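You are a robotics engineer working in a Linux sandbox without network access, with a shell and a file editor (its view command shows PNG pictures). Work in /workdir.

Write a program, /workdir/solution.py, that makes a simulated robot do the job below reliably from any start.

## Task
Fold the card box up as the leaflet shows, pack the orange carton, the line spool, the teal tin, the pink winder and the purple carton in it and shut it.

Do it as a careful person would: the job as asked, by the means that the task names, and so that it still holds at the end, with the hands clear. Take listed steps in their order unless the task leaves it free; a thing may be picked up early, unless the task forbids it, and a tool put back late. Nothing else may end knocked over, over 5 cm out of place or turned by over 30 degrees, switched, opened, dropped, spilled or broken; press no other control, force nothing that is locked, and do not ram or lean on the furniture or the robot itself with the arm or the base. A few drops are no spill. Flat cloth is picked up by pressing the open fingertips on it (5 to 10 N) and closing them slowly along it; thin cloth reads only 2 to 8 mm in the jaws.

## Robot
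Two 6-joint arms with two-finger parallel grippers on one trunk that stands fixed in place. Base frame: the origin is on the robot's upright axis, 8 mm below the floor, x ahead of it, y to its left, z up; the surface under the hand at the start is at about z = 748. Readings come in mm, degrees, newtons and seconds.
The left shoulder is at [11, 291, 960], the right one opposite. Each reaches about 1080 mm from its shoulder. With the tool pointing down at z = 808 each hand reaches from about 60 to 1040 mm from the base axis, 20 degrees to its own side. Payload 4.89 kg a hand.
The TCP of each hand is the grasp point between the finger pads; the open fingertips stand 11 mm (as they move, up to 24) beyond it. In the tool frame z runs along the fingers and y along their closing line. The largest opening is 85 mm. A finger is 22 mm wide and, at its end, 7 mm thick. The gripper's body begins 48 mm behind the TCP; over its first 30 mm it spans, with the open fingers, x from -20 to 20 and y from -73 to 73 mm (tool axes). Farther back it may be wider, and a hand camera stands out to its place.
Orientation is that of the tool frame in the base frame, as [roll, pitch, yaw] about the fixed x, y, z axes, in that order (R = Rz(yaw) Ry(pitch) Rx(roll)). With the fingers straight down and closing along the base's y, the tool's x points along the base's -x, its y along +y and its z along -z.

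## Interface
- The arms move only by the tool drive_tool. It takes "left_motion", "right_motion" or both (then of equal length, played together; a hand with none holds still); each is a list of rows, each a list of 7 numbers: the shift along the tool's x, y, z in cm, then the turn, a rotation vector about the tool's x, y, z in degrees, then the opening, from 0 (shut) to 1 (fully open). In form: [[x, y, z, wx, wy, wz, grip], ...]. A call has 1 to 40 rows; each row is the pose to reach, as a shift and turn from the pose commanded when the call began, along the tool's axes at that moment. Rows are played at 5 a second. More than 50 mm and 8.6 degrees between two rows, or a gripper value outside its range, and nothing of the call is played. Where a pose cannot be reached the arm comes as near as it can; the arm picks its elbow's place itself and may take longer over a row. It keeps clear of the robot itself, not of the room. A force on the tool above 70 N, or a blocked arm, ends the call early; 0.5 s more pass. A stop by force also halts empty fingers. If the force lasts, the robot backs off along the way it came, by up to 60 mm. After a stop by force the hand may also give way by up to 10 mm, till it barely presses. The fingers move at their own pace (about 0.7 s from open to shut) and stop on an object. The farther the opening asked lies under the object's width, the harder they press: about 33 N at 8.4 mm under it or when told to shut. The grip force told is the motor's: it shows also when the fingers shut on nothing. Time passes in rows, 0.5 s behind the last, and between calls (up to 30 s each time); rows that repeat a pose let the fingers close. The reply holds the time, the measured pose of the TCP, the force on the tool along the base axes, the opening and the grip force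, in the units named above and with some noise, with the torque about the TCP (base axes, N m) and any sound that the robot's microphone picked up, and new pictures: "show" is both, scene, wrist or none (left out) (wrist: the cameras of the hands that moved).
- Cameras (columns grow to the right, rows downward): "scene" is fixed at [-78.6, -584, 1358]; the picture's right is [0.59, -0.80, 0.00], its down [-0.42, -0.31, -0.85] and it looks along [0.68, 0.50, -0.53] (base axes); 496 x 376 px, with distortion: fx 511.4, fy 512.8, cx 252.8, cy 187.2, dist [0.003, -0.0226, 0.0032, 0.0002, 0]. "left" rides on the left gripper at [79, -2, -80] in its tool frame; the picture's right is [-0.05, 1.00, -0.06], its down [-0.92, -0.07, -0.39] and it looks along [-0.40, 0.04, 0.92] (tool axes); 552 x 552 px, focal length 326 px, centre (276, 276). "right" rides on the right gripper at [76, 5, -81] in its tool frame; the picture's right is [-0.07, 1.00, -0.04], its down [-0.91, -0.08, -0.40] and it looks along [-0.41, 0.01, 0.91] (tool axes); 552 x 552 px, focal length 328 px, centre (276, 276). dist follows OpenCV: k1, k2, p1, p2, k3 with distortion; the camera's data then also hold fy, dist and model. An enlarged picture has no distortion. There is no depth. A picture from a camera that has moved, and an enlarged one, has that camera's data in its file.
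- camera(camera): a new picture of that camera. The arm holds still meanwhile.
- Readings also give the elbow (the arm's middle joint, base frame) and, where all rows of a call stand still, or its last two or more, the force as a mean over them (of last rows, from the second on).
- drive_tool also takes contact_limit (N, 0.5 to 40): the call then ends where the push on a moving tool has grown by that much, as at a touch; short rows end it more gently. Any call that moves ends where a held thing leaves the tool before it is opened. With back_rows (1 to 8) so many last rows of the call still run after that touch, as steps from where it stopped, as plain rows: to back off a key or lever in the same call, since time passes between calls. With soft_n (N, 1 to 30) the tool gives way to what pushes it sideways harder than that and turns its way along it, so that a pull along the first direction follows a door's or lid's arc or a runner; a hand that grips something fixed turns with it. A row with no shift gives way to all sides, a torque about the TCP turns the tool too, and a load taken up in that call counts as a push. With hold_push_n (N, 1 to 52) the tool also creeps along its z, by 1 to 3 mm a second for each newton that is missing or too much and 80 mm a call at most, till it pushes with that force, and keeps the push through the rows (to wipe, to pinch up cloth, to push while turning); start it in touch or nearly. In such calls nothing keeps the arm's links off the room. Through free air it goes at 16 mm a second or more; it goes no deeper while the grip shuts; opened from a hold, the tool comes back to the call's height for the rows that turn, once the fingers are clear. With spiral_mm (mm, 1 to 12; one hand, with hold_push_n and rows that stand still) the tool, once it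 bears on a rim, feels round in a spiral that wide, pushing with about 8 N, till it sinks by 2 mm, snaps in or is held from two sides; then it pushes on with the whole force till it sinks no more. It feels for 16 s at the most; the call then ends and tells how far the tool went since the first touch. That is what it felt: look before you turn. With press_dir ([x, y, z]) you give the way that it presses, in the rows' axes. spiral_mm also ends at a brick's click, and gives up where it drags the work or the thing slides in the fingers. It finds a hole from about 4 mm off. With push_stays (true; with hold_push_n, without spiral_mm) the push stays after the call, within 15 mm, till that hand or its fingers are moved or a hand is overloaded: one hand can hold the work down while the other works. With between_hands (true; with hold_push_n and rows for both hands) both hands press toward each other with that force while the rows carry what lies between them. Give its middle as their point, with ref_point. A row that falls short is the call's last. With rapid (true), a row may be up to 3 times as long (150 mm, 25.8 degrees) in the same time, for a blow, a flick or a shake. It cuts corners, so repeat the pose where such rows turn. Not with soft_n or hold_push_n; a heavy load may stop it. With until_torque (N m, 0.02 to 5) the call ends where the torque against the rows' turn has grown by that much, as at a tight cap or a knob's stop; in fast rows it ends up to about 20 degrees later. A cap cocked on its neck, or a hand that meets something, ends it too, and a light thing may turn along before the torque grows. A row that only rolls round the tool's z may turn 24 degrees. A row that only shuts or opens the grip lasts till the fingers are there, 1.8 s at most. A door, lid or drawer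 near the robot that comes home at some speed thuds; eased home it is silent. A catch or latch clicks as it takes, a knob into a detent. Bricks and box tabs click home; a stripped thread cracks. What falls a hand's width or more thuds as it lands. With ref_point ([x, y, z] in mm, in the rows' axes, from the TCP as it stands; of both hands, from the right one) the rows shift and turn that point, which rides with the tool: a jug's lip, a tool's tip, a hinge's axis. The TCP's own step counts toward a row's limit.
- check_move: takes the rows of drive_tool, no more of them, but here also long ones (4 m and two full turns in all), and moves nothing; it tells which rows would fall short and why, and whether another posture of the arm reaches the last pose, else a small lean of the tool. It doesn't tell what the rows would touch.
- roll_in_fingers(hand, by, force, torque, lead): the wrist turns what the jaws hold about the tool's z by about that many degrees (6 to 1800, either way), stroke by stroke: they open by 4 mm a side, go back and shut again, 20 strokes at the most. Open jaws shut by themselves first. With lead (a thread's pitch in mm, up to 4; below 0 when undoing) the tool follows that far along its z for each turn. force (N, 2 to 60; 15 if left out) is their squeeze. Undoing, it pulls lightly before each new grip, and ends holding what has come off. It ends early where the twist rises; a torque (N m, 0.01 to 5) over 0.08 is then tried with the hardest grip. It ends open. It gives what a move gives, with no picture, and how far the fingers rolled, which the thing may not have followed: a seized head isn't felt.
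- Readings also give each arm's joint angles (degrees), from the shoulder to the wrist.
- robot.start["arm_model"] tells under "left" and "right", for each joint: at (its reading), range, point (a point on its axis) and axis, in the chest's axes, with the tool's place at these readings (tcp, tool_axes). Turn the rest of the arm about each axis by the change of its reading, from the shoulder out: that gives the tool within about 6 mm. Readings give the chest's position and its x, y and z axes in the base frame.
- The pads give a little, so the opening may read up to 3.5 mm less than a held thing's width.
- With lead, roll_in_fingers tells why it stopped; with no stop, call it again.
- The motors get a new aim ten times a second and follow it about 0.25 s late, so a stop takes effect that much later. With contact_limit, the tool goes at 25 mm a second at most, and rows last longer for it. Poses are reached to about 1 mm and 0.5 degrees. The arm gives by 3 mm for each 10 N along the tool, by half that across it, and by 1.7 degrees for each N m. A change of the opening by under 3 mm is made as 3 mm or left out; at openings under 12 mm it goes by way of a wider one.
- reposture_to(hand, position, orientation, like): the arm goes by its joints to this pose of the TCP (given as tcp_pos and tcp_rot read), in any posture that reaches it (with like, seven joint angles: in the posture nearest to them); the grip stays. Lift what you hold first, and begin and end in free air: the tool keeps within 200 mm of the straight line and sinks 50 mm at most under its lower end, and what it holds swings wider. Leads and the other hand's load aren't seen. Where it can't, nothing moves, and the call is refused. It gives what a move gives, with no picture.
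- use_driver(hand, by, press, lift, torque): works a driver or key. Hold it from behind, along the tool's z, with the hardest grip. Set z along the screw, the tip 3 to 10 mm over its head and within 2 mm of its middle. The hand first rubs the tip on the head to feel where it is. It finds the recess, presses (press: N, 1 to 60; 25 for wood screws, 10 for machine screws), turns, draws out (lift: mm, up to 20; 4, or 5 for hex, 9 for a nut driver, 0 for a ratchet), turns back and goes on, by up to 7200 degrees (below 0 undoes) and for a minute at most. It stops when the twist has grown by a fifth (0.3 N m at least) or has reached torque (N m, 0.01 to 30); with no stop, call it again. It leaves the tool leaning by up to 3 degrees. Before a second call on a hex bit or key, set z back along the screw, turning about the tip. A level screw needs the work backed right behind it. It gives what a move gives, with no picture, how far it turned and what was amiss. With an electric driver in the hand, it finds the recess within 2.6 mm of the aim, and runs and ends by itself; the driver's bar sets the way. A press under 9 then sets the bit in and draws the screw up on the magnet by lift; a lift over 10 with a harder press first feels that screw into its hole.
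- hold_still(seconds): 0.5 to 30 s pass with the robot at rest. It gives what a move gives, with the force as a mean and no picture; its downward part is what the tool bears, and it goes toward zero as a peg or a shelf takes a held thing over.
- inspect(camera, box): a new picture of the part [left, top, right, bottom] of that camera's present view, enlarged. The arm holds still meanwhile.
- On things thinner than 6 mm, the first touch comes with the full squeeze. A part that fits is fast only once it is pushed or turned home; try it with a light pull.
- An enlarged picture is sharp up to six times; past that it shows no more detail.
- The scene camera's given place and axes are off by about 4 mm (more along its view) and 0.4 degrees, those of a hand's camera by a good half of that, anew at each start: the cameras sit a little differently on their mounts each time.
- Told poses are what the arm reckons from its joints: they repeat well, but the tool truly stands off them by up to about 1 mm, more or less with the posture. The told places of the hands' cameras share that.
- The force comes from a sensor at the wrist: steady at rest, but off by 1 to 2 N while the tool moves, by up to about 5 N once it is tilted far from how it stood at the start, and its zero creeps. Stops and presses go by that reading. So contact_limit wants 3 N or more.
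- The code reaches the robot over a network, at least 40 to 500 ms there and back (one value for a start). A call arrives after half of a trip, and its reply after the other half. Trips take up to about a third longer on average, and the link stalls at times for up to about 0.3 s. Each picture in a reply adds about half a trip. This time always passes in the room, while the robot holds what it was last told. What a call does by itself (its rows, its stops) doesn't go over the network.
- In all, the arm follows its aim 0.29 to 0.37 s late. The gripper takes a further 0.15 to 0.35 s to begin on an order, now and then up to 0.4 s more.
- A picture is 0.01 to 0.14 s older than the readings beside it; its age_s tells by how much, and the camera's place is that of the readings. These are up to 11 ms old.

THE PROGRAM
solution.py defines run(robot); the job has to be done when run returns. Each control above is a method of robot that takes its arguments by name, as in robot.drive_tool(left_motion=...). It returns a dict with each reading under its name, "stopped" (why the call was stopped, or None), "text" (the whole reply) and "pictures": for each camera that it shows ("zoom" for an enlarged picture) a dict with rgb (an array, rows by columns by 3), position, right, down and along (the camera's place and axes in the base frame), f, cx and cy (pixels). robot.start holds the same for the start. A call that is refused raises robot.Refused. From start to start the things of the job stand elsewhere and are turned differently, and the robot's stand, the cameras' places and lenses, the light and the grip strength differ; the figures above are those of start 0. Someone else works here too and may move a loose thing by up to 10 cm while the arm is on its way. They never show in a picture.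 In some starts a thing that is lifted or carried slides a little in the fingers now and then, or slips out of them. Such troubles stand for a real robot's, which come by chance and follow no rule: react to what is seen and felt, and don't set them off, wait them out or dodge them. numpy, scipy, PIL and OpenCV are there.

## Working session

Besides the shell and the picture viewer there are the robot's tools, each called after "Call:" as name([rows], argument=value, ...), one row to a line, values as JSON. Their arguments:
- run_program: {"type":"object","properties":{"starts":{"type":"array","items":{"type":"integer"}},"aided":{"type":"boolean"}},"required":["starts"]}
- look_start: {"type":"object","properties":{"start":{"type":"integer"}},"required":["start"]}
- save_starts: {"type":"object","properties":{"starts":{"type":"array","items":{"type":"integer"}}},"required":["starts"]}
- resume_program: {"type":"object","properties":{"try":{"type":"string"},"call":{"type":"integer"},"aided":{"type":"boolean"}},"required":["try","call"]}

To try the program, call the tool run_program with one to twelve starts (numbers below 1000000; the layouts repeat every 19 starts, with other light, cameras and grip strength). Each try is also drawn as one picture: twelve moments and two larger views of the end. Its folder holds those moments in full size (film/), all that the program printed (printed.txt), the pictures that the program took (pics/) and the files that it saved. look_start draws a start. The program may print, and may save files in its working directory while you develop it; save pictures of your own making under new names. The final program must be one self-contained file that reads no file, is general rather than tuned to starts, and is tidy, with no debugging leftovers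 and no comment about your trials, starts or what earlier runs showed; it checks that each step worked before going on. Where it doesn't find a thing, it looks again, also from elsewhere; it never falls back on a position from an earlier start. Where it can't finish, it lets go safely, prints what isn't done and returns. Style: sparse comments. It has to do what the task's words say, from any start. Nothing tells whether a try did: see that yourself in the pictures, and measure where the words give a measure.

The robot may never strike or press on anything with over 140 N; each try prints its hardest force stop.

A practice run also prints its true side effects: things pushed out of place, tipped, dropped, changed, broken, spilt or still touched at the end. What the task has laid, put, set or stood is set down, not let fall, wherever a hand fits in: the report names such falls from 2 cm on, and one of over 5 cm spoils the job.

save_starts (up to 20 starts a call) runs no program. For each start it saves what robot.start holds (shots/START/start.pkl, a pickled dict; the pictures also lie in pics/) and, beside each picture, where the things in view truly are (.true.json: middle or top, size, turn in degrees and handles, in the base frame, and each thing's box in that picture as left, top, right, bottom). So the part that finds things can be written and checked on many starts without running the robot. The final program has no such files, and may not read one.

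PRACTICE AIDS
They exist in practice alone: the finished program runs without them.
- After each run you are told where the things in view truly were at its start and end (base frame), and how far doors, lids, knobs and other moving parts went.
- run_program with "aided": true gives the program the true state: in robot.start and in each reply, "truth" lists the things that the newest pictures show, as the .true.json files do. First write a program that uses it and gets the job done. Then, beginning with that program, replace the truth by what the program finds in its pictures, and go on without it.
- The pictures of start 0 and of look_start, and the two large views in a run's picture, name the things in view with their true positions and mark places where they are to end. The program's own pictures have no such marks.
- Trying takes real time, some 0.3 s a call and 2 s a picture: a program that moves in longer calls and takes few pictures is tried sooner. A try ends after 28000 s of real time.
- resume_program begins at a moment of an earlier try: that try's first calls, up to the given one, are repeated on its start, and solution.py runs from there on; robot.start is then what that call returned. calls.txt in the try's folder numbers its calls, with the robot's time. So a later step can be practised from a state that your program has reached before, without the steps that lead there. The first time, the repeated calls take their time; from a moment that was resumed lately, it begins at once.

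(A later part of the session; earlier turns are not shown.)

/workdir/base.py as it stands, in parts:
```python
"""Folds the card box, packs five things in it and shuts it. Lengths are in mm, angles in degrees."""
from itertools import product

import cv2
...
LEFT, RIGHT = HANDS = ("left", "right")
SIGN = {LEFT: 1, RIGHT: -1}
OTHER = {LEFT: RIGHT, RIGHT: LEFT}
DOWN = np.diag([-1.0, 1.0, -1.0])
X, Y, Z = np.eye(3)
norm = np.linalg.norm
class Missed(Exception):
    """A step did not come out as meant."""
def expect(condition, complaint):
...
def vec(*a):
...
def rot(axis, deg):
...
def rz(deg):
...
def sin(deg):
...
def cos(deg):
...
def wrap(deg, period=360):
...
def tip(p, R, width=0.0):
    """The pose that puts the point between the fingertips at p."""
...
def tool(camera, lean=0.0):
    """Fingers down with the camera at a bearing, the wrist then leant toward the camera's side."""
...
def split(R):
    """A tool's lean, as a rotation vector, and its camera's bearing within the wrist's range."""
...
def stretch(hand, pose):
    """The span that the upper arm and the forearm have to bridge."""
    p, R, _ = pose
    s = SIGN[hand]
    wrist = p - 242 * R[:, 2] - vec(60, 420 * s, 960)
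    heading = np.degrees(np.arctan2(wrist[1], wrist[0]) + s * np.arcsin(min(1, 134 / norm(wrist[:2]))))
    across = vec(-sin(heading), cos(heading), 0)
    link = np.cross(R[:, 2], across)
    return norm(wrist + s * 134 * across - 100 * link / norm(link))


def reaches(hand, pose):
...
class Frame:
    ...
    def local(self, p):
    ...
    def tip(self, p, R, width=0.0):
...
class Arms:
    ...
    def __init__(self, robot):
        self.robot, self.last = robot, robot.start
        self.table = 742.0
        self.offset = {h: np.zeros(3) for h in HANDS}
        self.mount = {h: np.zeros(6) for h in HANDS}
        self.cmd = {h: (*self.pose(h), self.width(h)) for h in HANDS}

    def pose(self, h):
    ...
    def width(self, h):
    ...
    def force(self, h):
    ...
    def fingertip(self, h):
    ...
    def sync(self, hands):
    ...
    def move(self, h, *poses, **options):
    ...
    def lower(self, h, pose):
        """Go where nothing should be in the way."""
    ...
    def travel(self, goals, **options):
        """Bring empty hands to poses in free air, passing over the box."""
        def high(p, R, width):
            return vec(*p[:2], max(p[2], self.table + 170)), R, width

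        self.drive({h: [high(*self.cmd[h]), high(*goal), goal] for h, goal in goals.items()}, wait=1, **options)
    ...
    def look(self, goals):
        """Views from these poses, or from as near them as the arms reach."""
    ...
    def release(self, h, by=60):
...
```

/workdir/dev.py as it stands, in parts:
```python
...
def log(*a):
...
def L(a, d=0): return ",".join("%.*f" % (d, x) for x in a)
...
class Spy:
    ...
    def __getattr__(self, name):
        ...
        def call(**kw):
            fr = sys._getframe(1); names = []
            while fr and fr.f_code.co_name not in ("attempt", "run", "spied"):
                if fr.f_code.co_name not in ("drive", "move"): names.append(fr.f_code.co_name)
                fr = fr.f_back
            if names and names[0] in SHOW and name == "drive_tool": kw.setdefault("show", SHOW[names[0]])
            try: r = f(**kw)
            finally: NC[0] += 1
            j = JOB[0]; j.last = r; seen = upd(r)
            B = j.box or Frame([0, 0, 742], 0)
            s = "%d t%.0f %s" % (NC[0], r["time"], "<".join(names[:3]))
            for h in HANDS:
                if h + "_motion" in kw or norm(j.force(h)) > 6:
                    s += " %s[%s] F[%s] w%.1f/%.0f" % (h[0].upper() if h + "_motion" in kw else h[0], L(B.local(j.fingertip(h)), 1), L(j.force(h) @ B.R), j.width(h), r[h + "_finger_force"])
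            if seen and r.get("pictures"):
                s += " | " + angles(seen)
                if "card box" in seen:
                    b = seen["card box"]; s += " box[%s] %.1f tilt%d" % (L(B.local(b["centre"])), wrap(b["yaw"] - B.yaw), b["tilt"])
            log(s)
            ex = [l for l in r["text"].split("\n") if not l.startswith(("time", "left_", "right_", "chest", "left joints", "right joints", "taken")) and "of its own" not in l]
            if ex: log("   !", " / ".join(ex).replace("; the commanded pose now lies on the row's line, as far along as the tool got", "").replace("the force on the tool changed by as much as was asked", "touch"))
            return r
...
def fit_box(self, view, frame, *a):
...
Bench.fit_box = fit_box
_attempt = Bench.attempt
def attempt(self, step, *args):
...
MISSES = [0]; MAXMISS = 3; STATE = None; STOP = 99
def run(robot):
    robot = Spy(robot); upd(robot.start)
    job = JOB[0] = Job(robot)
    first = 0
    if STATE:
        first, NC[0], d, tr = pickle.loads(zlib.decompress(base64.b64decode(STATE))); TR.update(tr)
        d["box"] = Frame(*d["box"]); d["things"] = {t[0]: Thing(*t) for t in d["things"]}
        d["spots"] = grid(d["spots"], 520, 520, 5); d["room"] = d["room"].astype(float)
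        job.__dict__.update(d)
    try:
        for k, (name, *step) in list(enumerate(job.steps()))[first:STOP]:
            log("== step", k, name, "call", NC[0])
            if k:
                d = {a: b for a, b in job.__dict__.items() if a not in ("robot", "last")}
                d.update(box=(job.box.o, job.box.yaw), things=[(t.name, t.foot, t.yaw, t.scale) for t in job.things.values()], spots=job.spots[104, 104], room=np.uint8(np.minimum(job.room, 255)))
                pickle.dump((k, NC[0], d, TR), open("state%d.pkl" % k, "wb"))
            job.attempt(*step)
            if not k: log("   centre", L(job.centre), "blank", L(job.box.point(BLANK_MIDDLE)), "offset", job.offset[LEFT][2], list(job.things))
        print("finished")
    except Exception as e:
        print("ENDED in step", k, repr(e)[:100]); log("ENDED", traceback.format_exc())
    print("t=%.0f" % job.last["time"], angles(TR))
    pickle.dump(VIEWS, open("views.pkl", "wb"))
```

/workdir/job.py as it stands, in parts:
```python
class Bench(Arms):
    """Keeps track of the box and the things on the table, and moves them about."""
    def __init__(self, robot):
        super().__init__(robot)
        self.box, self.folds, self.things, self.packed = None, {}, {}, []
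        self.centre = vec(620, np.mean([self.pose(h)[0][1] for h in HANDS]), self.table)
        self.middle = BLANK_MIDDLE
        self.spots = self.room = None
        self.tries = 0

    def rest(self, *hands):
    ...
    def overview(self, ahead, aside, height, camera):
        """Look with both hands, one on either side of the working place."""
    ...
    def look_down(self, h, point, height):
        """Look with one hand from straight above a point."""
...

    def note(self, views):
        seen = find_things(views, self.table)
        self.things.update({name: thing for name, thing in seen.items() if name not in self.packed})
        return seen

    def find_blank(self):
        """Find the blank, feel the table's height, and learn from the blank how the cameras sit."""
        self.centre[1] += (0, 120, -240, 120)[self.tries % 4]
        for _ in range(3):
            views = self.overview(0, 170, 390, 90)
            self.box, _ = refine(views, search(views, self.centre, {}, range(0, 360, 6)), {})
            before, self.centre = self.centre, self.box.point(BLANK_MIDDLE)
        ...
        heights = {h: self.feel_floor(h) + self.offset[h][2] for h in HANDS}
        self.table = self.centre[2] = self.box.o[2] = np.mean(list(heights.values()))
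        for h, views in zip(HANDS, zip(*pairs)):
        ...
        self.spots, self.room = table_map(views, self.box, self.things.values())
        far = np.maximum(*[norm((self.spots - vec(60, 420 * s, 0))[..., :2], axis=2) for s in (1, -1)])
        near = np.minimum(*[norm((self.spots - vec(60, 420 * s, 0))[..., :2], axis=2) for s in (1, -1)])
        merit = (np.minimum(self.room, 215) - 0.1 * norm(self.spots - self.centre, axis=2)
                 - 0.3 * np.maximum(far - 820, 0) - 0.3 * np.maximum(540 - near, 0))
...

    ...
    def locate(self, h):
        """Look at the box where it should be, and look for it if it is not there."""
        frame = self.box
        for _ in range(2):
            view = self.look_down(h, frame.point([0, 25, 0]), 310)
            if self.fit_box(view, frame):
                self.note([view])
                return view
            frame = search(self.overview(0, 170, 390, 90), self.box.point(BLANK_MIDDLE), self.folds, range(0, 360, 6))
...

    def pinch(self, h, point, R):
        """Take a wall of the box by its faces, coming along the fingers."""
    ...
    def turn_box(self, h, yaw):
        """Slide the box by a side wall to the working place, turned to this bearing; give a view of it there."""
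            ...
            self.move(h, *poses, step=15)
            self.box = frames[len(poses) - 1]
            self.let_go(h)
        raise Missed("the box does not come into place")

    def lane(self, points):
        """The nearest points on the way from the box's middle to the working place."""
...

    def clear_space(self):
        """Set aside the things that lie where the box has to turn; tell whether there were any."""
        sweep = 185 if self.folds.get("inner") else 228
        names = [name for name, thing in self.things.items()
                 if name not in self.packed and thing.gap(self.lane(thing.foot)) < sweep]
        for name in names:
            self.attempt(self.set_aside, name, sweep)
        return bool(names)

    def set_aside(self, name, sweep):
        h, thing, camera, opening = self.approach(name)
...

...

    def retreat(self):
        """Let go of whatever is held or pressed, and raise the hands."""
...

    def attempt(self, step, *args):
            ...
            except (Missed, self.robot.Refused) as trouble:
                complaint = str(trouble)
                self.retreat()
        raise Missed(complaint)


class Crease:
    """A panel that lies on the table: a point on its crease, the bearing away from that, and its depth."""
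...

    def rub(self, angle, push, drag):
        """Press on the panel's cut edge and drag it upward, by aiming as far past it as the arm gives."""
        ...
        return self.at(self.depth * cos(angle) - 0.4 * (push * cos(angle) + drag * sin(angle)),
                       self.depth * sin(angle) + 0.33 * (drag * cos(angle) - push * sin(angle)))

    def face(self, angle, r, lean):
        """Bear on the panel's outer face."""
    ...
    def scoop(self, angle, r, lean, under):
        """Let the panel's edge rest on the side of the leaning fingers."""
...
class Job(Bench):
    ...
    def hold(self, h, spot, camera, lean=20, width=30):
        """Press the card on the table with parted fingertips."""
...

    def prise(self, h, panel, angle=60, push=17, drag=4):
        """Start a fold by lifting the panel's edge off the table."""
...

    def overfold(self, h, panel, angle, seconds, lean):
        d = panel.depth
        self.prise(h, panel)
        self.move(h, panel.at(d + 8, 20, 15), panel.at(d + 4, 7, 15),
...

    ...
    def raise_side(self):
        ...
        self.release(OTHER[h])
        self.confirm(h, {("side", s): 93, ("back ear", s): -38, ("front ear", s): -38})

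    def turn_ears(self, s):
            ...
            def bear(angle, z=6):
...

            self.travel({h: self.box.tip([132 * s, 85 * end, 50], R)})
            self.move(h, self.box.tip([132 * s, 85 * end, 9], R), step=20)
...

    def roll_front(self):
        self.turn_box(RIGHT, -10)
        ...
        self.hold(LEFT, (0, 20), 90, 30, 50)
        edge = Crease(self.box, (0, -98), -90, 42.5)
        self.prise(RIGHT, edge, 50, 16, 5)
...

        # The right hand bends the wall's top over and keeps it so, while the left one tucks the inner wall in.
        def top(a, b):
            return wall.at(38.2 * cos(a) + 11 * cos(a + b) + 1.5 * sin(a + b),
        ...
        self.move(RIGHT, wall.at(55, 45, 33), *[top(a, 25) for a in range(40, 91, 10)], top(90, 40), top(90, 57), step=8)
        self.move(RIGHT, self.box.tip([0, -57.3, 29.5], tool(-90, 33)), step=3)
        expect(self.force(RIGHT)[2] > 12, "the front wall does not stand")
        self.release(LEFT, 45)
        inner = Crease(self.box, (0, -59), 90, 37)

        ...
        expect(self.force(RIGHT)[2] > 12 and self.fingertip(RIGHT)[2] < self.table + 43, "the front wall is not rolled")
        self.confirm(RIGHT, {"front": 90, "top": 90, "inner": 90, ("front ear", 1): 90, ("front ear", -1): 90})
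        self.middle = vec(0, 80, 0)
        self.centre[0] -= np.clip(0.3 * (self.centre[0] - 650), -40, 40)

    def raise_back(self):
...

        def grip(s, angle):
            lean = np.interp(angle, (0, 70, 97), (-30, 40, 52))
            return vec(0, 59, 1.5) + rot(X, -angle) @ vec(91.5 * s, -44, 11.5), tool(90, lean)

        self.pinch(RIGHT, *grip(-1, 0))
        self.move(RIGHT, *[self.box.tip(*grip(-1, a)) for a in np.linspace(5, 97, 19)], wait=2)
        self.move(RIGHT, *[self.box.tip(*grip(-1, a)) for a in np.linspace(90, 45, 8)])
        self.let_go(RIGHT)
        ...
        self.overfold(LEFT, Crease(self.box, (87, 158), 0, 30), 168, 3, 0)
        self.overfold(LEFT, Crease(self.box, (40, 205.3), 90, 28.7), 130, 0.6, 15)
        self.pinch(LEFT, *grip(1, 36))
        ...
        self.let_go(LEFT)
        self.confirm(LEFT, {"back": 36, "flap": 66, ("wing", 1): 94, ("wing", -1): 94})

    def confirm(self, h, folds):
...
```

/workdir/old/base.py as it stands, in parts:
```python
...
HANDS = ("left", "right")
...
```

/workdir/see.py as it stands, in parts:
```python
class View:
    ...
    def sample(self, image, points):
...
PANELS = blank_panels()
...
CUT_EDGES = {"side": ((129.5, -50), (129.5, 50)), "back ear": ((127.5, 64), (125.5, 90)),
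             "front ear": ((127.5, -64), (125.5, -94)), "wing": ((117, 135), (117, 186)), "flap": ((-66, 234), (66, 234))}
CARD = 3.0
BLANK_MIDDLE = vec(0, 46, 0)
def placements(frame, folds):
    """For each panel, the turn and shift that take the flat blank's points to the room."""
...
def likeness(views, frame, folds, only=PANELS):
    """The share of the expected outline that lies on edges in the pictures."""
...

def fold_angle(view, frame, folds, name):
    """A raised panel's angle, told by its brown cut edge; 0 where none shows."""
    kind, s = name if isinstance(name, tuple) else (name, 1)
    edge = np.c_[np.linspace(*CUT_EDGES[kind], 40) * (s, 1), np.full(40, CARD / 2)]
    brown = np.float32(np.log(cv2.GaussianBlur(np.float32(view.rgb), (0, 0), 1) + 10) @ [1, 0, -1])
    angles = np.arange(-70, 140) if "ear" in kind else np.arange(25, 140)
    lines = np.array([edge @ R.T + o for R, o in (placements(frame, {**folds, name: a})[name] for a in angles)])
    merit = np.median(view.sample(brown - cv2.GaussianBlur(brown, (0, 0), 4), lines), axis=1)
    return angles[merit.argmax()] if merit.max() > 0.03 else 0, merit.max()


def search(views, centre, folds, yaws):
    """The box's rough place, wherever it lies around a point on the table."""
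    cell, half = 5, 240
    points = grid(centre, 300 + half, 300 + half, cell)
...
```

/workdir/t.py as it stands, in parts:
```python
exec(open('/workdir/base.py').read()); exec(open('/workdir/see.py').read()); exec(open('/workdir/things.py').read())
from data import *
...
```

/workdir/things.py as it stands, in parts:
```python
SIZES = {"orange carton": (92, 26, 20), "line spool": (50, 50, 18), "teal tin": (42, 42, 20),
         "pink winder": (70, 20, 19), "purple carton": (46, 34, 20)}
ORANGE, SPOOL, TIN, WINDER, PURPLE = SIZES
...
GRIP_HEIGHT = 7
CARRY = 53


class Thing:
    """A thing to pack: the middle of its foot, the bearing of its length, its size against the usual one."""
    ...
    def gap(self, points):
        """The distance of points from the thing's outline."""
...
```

```bash
cd /workdir && python3 - <<'EOF'
s=open('/workdir/see.py').read()
a=s.index("def fold_angle("); b=s.index("def search(")
s=s[:a]+'''def fold_angle(view, frame, folds, name):
    """A raised panel's angle, told by its brown cut edge; 0 where none shows."""
    kind, s = name if isinstance(name, tuple) else (name, 1)
    parent, point, bearing, _ = PANELS[name]
    R, o = placements(frame, folds)[parent]
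    edge = np.c_[np.linspace(*CUT_EDGES[kind], 40) * (s, 1) - point, np.zeros(40)]
    angles = np.arange(-70 if "ear" in kind else 25, 140)
    lines = np.array([edge @ rot([sin(bearing), -cos(bearing), 0], -a) + vec(*point, CARD / 2) for a in angles])
    brown = np.float32(np.log(cv2.GaussianBlur(np.float32(view.rgb), (0, 0), 1) + 10) @ [1, 0, -1])
    merit = np.median(view.sample(brown - cv2.GaussianBlur(brown, (0, 0), 4), lines @ R.T + o), axis=1)
    return angles[merit.argmax()] if merit.max() > 0.055 else 0


'''+s[b:]
open('/workdir/see.py','w').write(s)

s=open('/workdir/job.py').read()
def rep(a,b,new):
    global s
    i=s.index(a); j=s.index(b,i)
    s=s[:i]+new+s[j:]
rep("    def set_aside(","    def retreat(",'''    def set_aside(self, name):
        thing, grip = self.approach(name)
        span = norm((self.spots - BASES[grip.hand])[..., :2], axis=2)
        lacks = [self.sweep + thing.radius + 8 - norm(self.spots - self.lane(self.spots), axis=2),
                 max(thing.radius + 25, 65) - self.room, 380 - span, span - 840,
                 *(thing.radius + 32 - other.gap(self.spots) for other in self.others(thing))]
        cost = norm(self.spots - thing.foot, axis=2) + 30 * np.maximum(lacks, 0).sum(0)
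        spot = self.spots.reshape(-1, 3)[cost.argmin()]
        self.grasp(thing, grip)
        self.carry(grip, *self.detour(thing.foot, spot), spot)
        self.set_down(grip, spot)
        self.things[name] = Thing(name, spot, thing.yaw, thing.scale)

    def others(self, thing):
        return [other for other in self.things.values() if other.name != thing.name]

    def detour(self, start, end):
        """Points that lead a carried thing around the raised lid."""
        a, b = self.box.local([start, end])
        if not self.folds.get("back") or max(a[1], b[1]) < 60:
            return []
        x = np.copysign(max(abs(a[0]), 180), a[0])
        return self.box.point([(x, min(a[1], 260), 0), (x, min(b[1], 260), 0)])

    def plan_grip(self, thing):
        """The grip that leaves the fingers most room; it leans only where no upright hand reaches."""
        first = thing.yaw + 90 * (thing.name == PURPLE)
        cameras = range(0, 360, 15) if thing.round else (first, first + 180)
        best = -np.inf, None
        for h, camera, play, lean in product(HANDS, cameras, (10, 7, 4), (0, 10, 20, 30)):
            toward = np.cross(Z, BASES[h] - thing.foot)
            R, half = rot(toward / norm(toward), lean) @ tool(camera), thing.across / 2 + play
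            grip = Grip(h, R, 2 * half, max(GRIP_HEIGHT, 2 + abs(R[2, :2]) @ (11, half + 7)))
            if reaches(h, tip(thing.foot + grip.height * Z, R, grip.opening)):
                fingers = Frame(thing.foot, camera).point(
                    [(x, s * (half + y), 0) for x, y, s in product((-11, 0, 11), (0, 7, 14), (1, -1))])
                walls = abs((abs(self.box.local(fingers)[:, :2]) - (91.5, 57)).max(1)) - 3
                room = min([4, walls.min()] + [other.gap(fingers).min() for other in self.others(thing)])
                strain = (abs(wrap(camera - 150 * SIGN[h])) + SIGN[h] * (self.centre - thing.foot)[1]) / 60
                best = max(best, (3 * room + play / 2 - strain - lean - grip.height, grip), key=lambda way: way[0])
        expect(best[1], f"no hand reaches the {thing.name}")
        return best[1]

    def approach(self, name):
        """Bring a hand over a thing and look at it from there; look around if it is gone."""
        stands = [(0, 170, 390, 90), (0, 330, 330, 90), (-90, 230, 300, 170), (40, 230, 300, 45), (0, 480, 330, 100)]
        for _ in range(12):
            if name not in self.things:
                expect(stands, f"the {name} is not to be seen")
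                self.overview(*stands.pop(0))
                continue
            thing = self.things.pop(name)
            h, R, _, _ = self.plan_grip(thing)
            self.rest(OTHER[h])
            R = R @ rz(np.sign(split(R)[2] - 180) * (0, 0, 50, 25, 75, 100)[5 - len(stands)])
            self.note(self.look({h: tip(thing.foot + 75 * Z, R, 85)}))
            if name in self.things and norm(self.things[name].foot - thing.foot) < 40:
                grip = self.plan_grip(self.things[name])
                if grip.hand == h:
                    return self.things[name], grip
        raise Missed(f"the {name} is not to be seen")

    def grasp(self, thing, grip):
        """Close on a thing no harder than it takes, and lift it."""
        h, R, opening, height = grip
        self.move(h, tip(thing.foot + 65 * Z, R, opening), tip(thing.foot + 45 * Z, R, opening), step=20)
        self.lower(h, tip(thing.foot + height * Z, R, opening))
        for squeeze in (3, 7, 11):
            self.move(h, tip(thing.foot + height * Z, R, thing.across - squeeze), wait=3)
            if self.last[h + "_finger_force"] > 14:
                break
        self.carry(grip, thing.foot)

    def carry(self, grip, *spots, **options):
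        h, R, _, height = grip
        self.move(h, *[tip([x, y, self.table + CARRY_HEIGHT + height], R, self.cmd[h][2]) for x, y, _ in spots],
                  step=25, wait=1, **options)
        expect(self.last[h + "_finger_force"] > 6, "nothing is in the fingers")
        self.sync([h])

    def set_down(self, grip, foot):
        h, R, _, height = grip
        self.move(h, tip(foot + (height + 38) * Z, R, self.cmd[h][2]), step=12)
        self.move(h, tip(foot + (height - 3) * Z, R, self.cmd[h][2]), step=3, contact_limit=5)
        self.move(h, tip(self.fingertip(h), R, self.width(h) + 6), wait=3)
        self.move(h, tip(foot + 60 * Z, R, self.cmd[h][2]), step=12)

''')
rep("    def clear_space(","    def set_aside(",'''    def clear_space(self):
        """Set aside the things that lie where the box has to turn; tell whether there were any."""
        names = [name for name, thing in self.things.items()
                 if not self.inside(thing) and thing.gap(self.lane(thing.foot)) < self.sweep]
        for name in names:
            self.attempt(self.set_aside, name)
        return bool(names)

''')
rep("    def note(","    def find_blank(",'''    def inside(self, thing):
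        return "inner" in self.folds and all(abs(self.box.local(thing.foot)[:2]) < (90, 57))

    def note(self, views):
        """Remember where these views show things, on the table or on the box's floor."""
        seen = {name: thing for name, thing in find_things(views, self.table).items() if not self.inside(thing)}
        if "back" in self.folds:
            seen.update({name: thing for name, thing in find_things(views, self.table + CARD).items()
                         if self.inside(thing)})
        self.things.update(seen)
        return seen

''')
s=s.replace("self.box, self.folds, self.things, self.packed = None, {}, {}, []","self.box, self.folds, self.things = None, {}, {}")
s=s.replace("        self.middle = BLANK_MIDDLE\n","        self.middle, self.sweep = BLANK_MIDDLE, 228\n")
rep("        far = np.maximum(*[","        merit = (np.minimum","        near, far = np.sort([norm((self.spots - BASES[h])[..., :2], axis=2) for h in HANDS], axis=0)\n")
s=s.replace("            self.box = frames[len(poses) - 1]\n","            self.things = {name: thing for name, thing in self.things.items() if not self.inside(thing)}\n            self.box = frames[len(poses) - 1]\n")
s=s.replace('''        self.confirm(h, {("side", s): 93, ("back ear", s): -38, ("front ear", s): -38})
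''','''        side, *_ = self.measure(h, {("side", s): 93, ("back ear", s): -38, ("front ear", s): -38})
        if side < 86:
            self.folds["side", s] = 0
            raise Missed("the side does not stay up")
''')
rep("            self.travel({h: self.box.tip([132 * s","    def roll_front(",'''            self.travel({h: bear(-62, 50)})
            self.move(h, bear(-62, 9), step=20)
            self.move(h, *[bear(a) for a in np.linspace(-48, 168, 16)], step=12, wait=12)
            self.move(h, *[bear(a) for a in np.linspace(153, 75, 6)], bear(75, 55), step=25)
        self.right_side(h, s)
        self.release(OTHER[h])
        angles = self.measure(h, {("side", s): 90, ("back ear", s): 90, ("front ear", s): 90})
        expect(min(angles) > 83, "an ear does not stay in")

    def right_side(self, h, s):
        side = Crease(self.box, (91.5 * s, 0), 90 - 90 * s, 38)
        self.move(h, side.at(25, 55), side.at(22, 26), step=40)
        self.move(h, side.at(0, 26), step=5)
        self.move(h, side.at(8, 26), side.at(16, 26), side.at(25, 60), step=20)

''')
rep("    def roll_front(","        def top(a, b):",'''    def raise_front(self):
        self.turn_box(RIGHT, -10)
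        self.rest(RIGHT)
        self.hold(LEFT, (0, 20), 90, 30, 50)
        edge = Crease(self.box, (0, -98), -90, 42.5)
        self.prise(RIGHT, edge, 50, 16, 5)
        wall = Crease(self.box, (0, edge.point[1] + 39), -90, 81.5)
        self.move(RIGHT, wall.at(90, 20, 10), wall.at(86, 4.5, 10), step=12)
        self.move(RIGHT, *[wall.scoop(7 + 28 * t, 78 - 3 * t, 10 + 25 * t, 6 + 6 * t) for t in np.linspace(0, 1, 8)],
                  *[wall.face(a, 70, 35) for a in range(40, 101, 10)], step=7)
        self.move(RIGHT, *[wall.at(1.5 * cos(a) - 35 * sin(a), 40.5 + 35 * cos(a) + 1.5 * sin(a), 35 - a / 5)
                           for a in range(30, 81, 10)], step=7)
        self.move(RIGHT, wall.at(-10, 75, 25), wall.at(55, 80, 25), step=20)
        self.release(LEFT)
        self.folds.update(front=47, top=25)
        expect(likeness([self.locate(RIGHT)], self.box, {}, ["inner"]) < 0.4, "the front wall still lies flat")

    def roll_front(self):
        """The right hand bends the wall's top over and keeps it so, while the left one tucks the inner wall in."""
        self.turn_box(RIGHT, -10)
        wall = Crease(self.box, (0, -59.8), -90, 81.5)
        self.travel({RIGHT: wall.at(75, 80, 33)})
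        self.hold(LEFT, (0, 20), 90, 30, 50)

''')
s=s.replace("self.box.tip([0, -57.3, 29.5]","self.box.tip([0, -58.1, 29.5]").replace("inner = Crease(self.box, (0, -59), 90, 37)","inner = Crease(self.box, (0, -59.8), 90, 37)")
rep('''        self.confirm(RIGHT, {"front"''',"        self.centre[0] -=",'''        self.folds.update({"front": 90, "top": 90, "inner": 90, ("front ear", 1): 90, ("front ear", -1): 90})
        self.middle, self.sweep = vec(0, 80, 0), 183
''')
s=s.replace('''        def grip(s, angle):
            lean = np.interp(angle, (0, 70, 97), (-30, 40, 52))
''','''        def grip(s, angle):
            lean = angle - 6 if s > 0 else np.interp(angle, (0, 70, 97), (-30, 40, 52))
''')
rep("        self.confirm(LEFT, {\"back\"","def run(",'''        *wings, flap = self.measure(LEFT, {("wing", 1): 94, ("wing", -1): 94, "flap": 66}, back=36)

    def measure(self, h, meant, **others):
        """Look at the box and tell at what angles the panels stand that were meant to stand so."""
        self.folds.update({**meant, **others})
        view = self.locate(h)
        for name in meant:
            self.folds[name] = fold_angle(view, self.box, self.folds, name)
        return [self.folds[name] for name in meant]

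    def breadth(self, name):
        return self.things[name].width if name in self.things else SIZES[name][1]

    def span(self, name):
        """From where to where a packed thing reaches along the box."""
        expect(name in self.things, f"the {name} is not to be seen in the box")
        thing = self.things[name]
        turn = thing.yaw - self.box.yaw
        half = thing.radius if thing.round else (abs(thing.length * cos(turn)) + abs(thing.width * sin(turn))) / 2
        return self.box.local(thing.foot)[0] + vec(-half, half)

    def slot(self, thing):
        """Where a thing goes: the long carton along the back, the others in a row before it."""
        half = thing.width / 2
        if thing.name == ORANGE:
            return thing.length / 2 - 79, 48 - half
        if thing.name == SPOOL:
            return half - 73, -12
        if thing.name == TIN:
            return self.span(SPOOL)[1] + 19 + half, -12
        if thing.name == WINDER:
            return 73 - half, 2
        return (self.span(TIN)[1] + self.span(WINDER)[0]) / 2, -9

    def nudge(self, h, name, way, to):
        """Push a packed thing along the box with shut fingers, till its near edge is there."""
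        y, R = self.box.local(self.things[name].foot)[1], tool(-90)
        x = self.span(name)[int(way < 0)] - 16 * way
        self.rest(OTHER[h])
        self.travel({h: self.box.tip([x, y, 35], R)})
        self.lower(h, self.box.tip([x, y, 7], R))
        self.move(h, self.box.tip([to - 12.5 * way, y, 7], R), step=4)
        self.move(h, self.box.tip([to - 15 * way, y, 7], R), self.box.tip([to - 15 * way, y, 50], R), step=15)
        self.locate(h)

    def make_room(self, h):
        """Push the row's things apart to leave a gap for the last one."""
        row = self.breadth(SPOOL) + self.breadth(TIN)
        for _ in range(4):
            left, right = self.span(TIN)[1], self.span(WINDER)[0]
            lack = self.breadth(PURPLE) + 8 - (right - left)
            if lack < 3:
                return
            if left > row - 78:
                self.nudge(h, TIN, -1, max(left - lack, row - 81))
            else:
                self.nudge(h, WINDER, 1, min(right + lack, 83 - self.breadth(WINDER)))

    def pack(self, name):
        self.turn_box(LEFT, -90)
        if name == PURPLE:
            self.make_room(LEFT)
        thing, grip = self.approach(name)
        h = grip.hand
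        spot = self.box.point([*self.slot(thing), CARD])
        self.grasp(thing, grip)
        grip = grip._replace(R=self.box.R @ tool(90 + 90 * SIGN[h] if name in (ORANGE, PURPLE) else -90))
        self.carry(grip, *self.detour(thing.foot, spot), spot, show="wrist")
        below = self.fingertip(h) - grip.height * Z
        held = find_things([self.view(h)], below[2]).get(name)
        if held:
            spot -= grip.R[:, 0] * ((held.foot - below) @ grip.R[:, 0])
        self.set_down(grip, spot)
        del self.things[name]
        self.locate(h)
        expect(name in self.things and self.inside(self.things[name]), f"the {name} is not in the box")
        if name == TIN:
            row = sum(map(self.breadth, (SPOOL, TIN)))
            self.nudge(h, TIN, -1, row - np.clip(row + self.breadth(PURPLE) + self.breadth(WINDER) - 64, 72, 81))

    def shut(self):
        self.turn_box(LEFT, -10)
        front, back = tool(-90, 33), tool(90, 30)
        at = self.box.tip

        def push(wall, lid, r, under=0):
            a = wall + lid
            p = vec(0, 59 + 38 * cos(wall) + r * cos(a) + 1.5 * sin(a), 1.5 + 38 * sin(wall) + r * sin(a) - 1.5 * cos(a))
            return at(p + 11 * back[:, 0] + under * back[:, 2], back)

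        def guide(y, z):
            return Crease(self.box, (0, 0), -90, 0).at(1 - y, z, 10)

        def flap(lid, fold):
            a = 90 + lid + fold
            return guide(59 - 108.3 * sin(lid) + 16 * cos(a) + 1.5 * sin(a),
                         39.5 + 108.3 * cos(lid) + 16 * sin(a) - 1.5 * cos(a))

        self.rest(RIGHT)
        self.travel({LEFT: at([0, 225, 50], back)})
        self.travel({RIGHT: at([0, -61, 52], front)})
        self.move(RIGHT, at([0, -58.5, 32], front), step=4)
        expect(self.force(RIGHT)[2] > 10, "the front wall is not held")
        self.move(LEFT, *[push(a, 0, 108, 14) for a in range(25, 56, 10)], *[push(a, 0, 94) for a in range(60, 91, 10)],
                  step=15)
        self.move(LEFT, *[push(90, a, 94 - a / 2) for a in np.linspace(7, 55, 8)], step=10)
        self.move(LEFT, *[push(90, a, 70) for a in (40, 20, 0, -20)], push(50, 20, 12), step=20)
        self.move(LEFT, *[push(a, 25, 12) for a in range(55, 91, 7)], push(90, 42, 11), push(90, 58, 11), step=6)
        self.move(LEFT, at([0, 57.3, 30.5], back), step=3)
        expect(self.force(LEFT)[2] > 10, "the lid is not held")
        self.move(RIGHT, at([0, -66, 50], front), guide(-80, 70), guide(-65, 125), guide(-27, 125), step=20)
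        self.move(RIGHT, flap(52, 30), flap(56, 45), flap(59, 65), step=8)
        self.move(RIGHT, flap(62, 85), flap(66, 103), step=3)
        self.move(RIGHT, flap(75, 108), step=3)
        self.move(RIGHT, guide(-46, 36), step=3)
        self.move(LEFT, at([0, 60, 52], back), at([0, 30, 70], back), at([0, 0, 68], back), step=15)
        self.move(LEFT, at([0, 0, 54], back), step=3)
        self.move(RIGHT, guide(-50, 45), guide(-60, 46), guide(-80, 60), step=4)
        self.move(LEFT, at([0, -2, 44], back), step=2)
        self.rest(RIGHT)
        self.move(LEFT, at([0, -2, 70], back), at([0, -48, 70], back), step=15)
        self.move(LEFT, at([0, -50, 43], back), step=3)
        self.move(LEFT, at([0, -48, 70], back), step=15)
        self.folds.update(back=90, lid=90, flap=90)
        self.look({LEFT: at([0, 130, 130], tool(90, 15), 85)})
        self.look({LEFT: at([-150, 0, 110], tool(180, 25), 85)})
        self.locate(LEFT)
        self.rest(*HANDS)

    def steps(self):
        return [("find the blank", self.find_blank),
                ("raise the first side", self.raise_side),
                ("raise the second side", self.raise_side),
                ("turn two ears in", self.turn_ears, 1),
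                ("turn the other ears in", self.turn_ears, -1),
                ("raise the front wall", self.raise_front),
                ("roll the front wall", self.roll_front),
                ("raise the back wall", self.raise_back),
                *[(f"pack the {name}", self.pack, name) for name in SIZES],
                ("shut the lid", self.shut)]


''')
# a look that is still fresh need not be repeated
s=s.replace('''        frame = self.box
        for _ in range(2):
            view = self.look_down(h, frame.point([0, 25, 0]), 310)
            if self.fit_box(view, frame):
                self.note([view])
''','''        if self.sight[0] is self.last:
            return self.sight[1]
        frame = self.box
        for _ in range(2):
            view = self.look_down(h, frame.point([0, 30, 0]), 310)
            if self.fit_box(view, frame):
                self.note([view])
                self.sight = self.last, view
''').replace("        self.tries = 0\n","        self.sight = None, None\n        self.tries = 0\n").replace("                complaint = str(trouble)\n","                complaint, self.sight = str(trouble), (None, None)\n")
open('/workdir/job.py','w').write(s)
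s=open('/workdir/base.py').read()
s=s.replace("from itertools import product\n","from collections import namedtuple\nfrom itertools import product\n")
s=s.replace("DOWN = np.diag","BASES = {h: np.array([60.0, 420 * s, 960]) for h, s in SIGN.items()}\nDOWN = np.diag").replace("vec(60, 420 * s, 960)","BASES[hand]")
s=s.replace('''        def high(p, R, width):
            return vec(*p[:2], max(p[2], self.table + 170)), R, width
''','''        def high(p, R, width):
            return vec(*p[:2], max(p[2], self.table + self.headroom)), R, width
''').replace("        self.table = 742.0\n","        self.table, self.headroom = 742.0, 90\n")
open('/workdir/base.py','w').write(s)
s=open('/workdir/job.py').read()
s=s.replace("        edge = Crease(self.box, (0, -98)","        self.headroom = 130\n        edge = Crease(self.box, (0, -98)").replace("        self.pinch(RIGHT, *grip(-1, 0))\n","        self.pinch(RIGHT, *grip(-1, 0))\n        self.headroom = 170\n")
s=s.replace("        self.table = self.centre[2] = self.box.o[2]","        self.headroom = 90\n        self.table = self.centre[2] = self.box.o[2]")
open('/workdir/job.py','w').write(s)
s=open('/workdir/base.py').read(); open('/workdir/base.py','w').write(s.replace("742.0, 90","742.0, 170"))
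s=open('/workdir/things.py').read()
s=s.replace("CARRY = 53\n",'CARRY_HEIGHT = 47\nGrip = namedtuple("Grip", "hand R opening height")\n')
open('/workdir/things.py','w').write(s)
s=open('/workdir/dev.py').read()
s=s.replace('not in ("robot", "last")','not in ("robot", "last", "sight")')
s=s.replace("_attempt = Bench.attempt",'''_fa = fold_angle
def fold_angle(view, frame, folds, name):
    a = _fa(view, frame, folds, name); log("   angle", name, a); return a
_ft = find_things
def find_things(views, z):
    f = _ft(views, z); j = JOB[0]; seen = {t["name"]: t for t in j.last.get("truth", [])}
    if len(views) == 1 and "back" in j.folds and z > j.table + 1:
        log("   things", " ".join("%s[%s]" % (n[:4], L(j.box.local(t["centre"])) + (" y%d" % wrap(t["yaw"] - j.box.yaw, 90) if n not in (SPOOL, TIN) else "") + (" TILT%d" % t["tilt"] if t["tilt"] else "") + (" e" + L((f[n].foot - t["centre"]) @ j.box.R[:, :2]) if n in f else " unseen")) for n, t in seen.items() if n in SIZES and abs(j.box.local(t["centre"])[:2]).max() < 100))
    return f
_attempt = Bench.attempt''')
open('/workdir/dev.py','w').write(s)
EOF
./cl 035_start3 236 277 130 | grep -v travel | sed -n '3,8p;24,40p'
```

```text
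239 lower l[35.5,150.8,5.8] F[-7,9,43] w32.9/8 R[-91.3,15.0,12.6] F[0,-1,1] w30.0/0
240 pinch l[35.6,150.8,5.8] F[-6,8,42] w32.9/8 R[-91.5,15.1,13.0] F[-2,-1,1] w3.0/24
241 raise_back l[35.7,150.7,5.8] F[-6,8,42] w32.9/8 R[-91.7,72.0,46.0] F[-3,-8,2] w3.0/24
242 raise_back l[35.8,150.7,5.8] F[-6,8,42] w32.6/7 R[-91.0,38.1,42.1] F[-0,5,1] w3.0/24
243 let_go l[35.8,150.7,5.8] F[-6,8,42] w32.9/7 R[-90.8,36.0,41.2] F[0,0,-0] w30.0/0
244 let_go l[35.8,150.5,5.8] F[-6,8,42] w32.9/7 R[-90.7,47.3,85.3] F[0,0,-1] w30.0/0
263 pause r[-35.2,150.6,6.1] F[-8,2,45] w32.9/8
264 overfold L[126.3,157.9,57.6] F[0,-0,-0] r[-35.2,150.6,6.1] F[-8,2,45] w32.9/8
266 prise L[40.7,252.6,6.6] F[0,-0,-0] r[-35.2,150.6,6.1] F[-8,2,45] w32.9/8
267 prise L[40.7,244.8,0.5] F[1,20,5] r[-35.0,150.7,5.7] F[-8,1,44] w32.9/8
268 prise L[40.2,225.7,21.1] F[0,0,-1] r[-34.4,150.0,5.9] F[-8,0,44] w32.9/9
269 prise L[39.5,252.4,29.1] F[0,-0,-1] r[-34.4,150.0,5.9] F[-8,0,44] w32.9/8
270 overfold L[40.2,203.2,15.8] F[0,0,-0] r[-34.3,150.0,5.9] F[-7,0,43] w32.9/9
271 pause r[-34.3,150.0,5.9] F[-8,1,44] w32.9/8
272 overfold L[40.5,243.6,58.2] F[1,0,-1] r[-34.3,150.0,5.9] F[-7,0,44] w32.9/8
274 lower L[91.5,30.3,36.7] F[0,0,-1] w30.0/0 r[-34.2,150.1,5.9] F[-7,1,44] w32.9/9
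275 pinch L[90.4,30.7,35.8] F[-2,0,-0] w3.3/24 r[-34.2,150.1,5.9] F[-7,0,44] w32.9/8
276 release R[-36.3,151.0,50.6] F[-1,-0,-0] w54.8/0
```

```bash
cd /workdir && python3 - <<'EOF'
s=open('/workdir/job.py').read()
s=s.replace("self.depth * sin(angle) + 0.33 * (drag * cos(angle) - push * sin(angle)))","self.depth * sin(angle) + 0.33 * (drag * cos(angle) - push * sin(angle)), 0.13 * push)")
s=s.replace("def overfold(self, h, panel, angle, seconds, lean):\n        d = panel.depth\n        self.prise(h, panel)","def overfold(self, h, panel, angle, seconds, lean, push=19):\n        d = panel.depth\n        self.prise(h, panel, 60, push, push / 4.5)")
s=s.replace("angle=60, push=17, drag=4","angle, push, drag").replace("(40, 205.3), 90, 28.7), 130, 0.6, 15)","(30, 205.3), 90, 28.7), 130, 0.6, 15, 27)")
open('/workdir/job.py','w').write(s)
s=open('/workdir/dev.py').read()
s=s.replace("            if seen and r.get","            if names and names[0] == 'prise': s += ' lean ' + L(split(B.R.T @ j.pose('left' if 'left_motion' in kw else 'right')[1])[:2], 1)\n            if seen and r.get")
open('/workdir/dev.py','w').write(s)
EOF
./mk 'SHOW={"roll_front":"wrist","raise_front":"wrist","shut":"wrist"}' MAXMISS=2
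```

```text
(no output)
```

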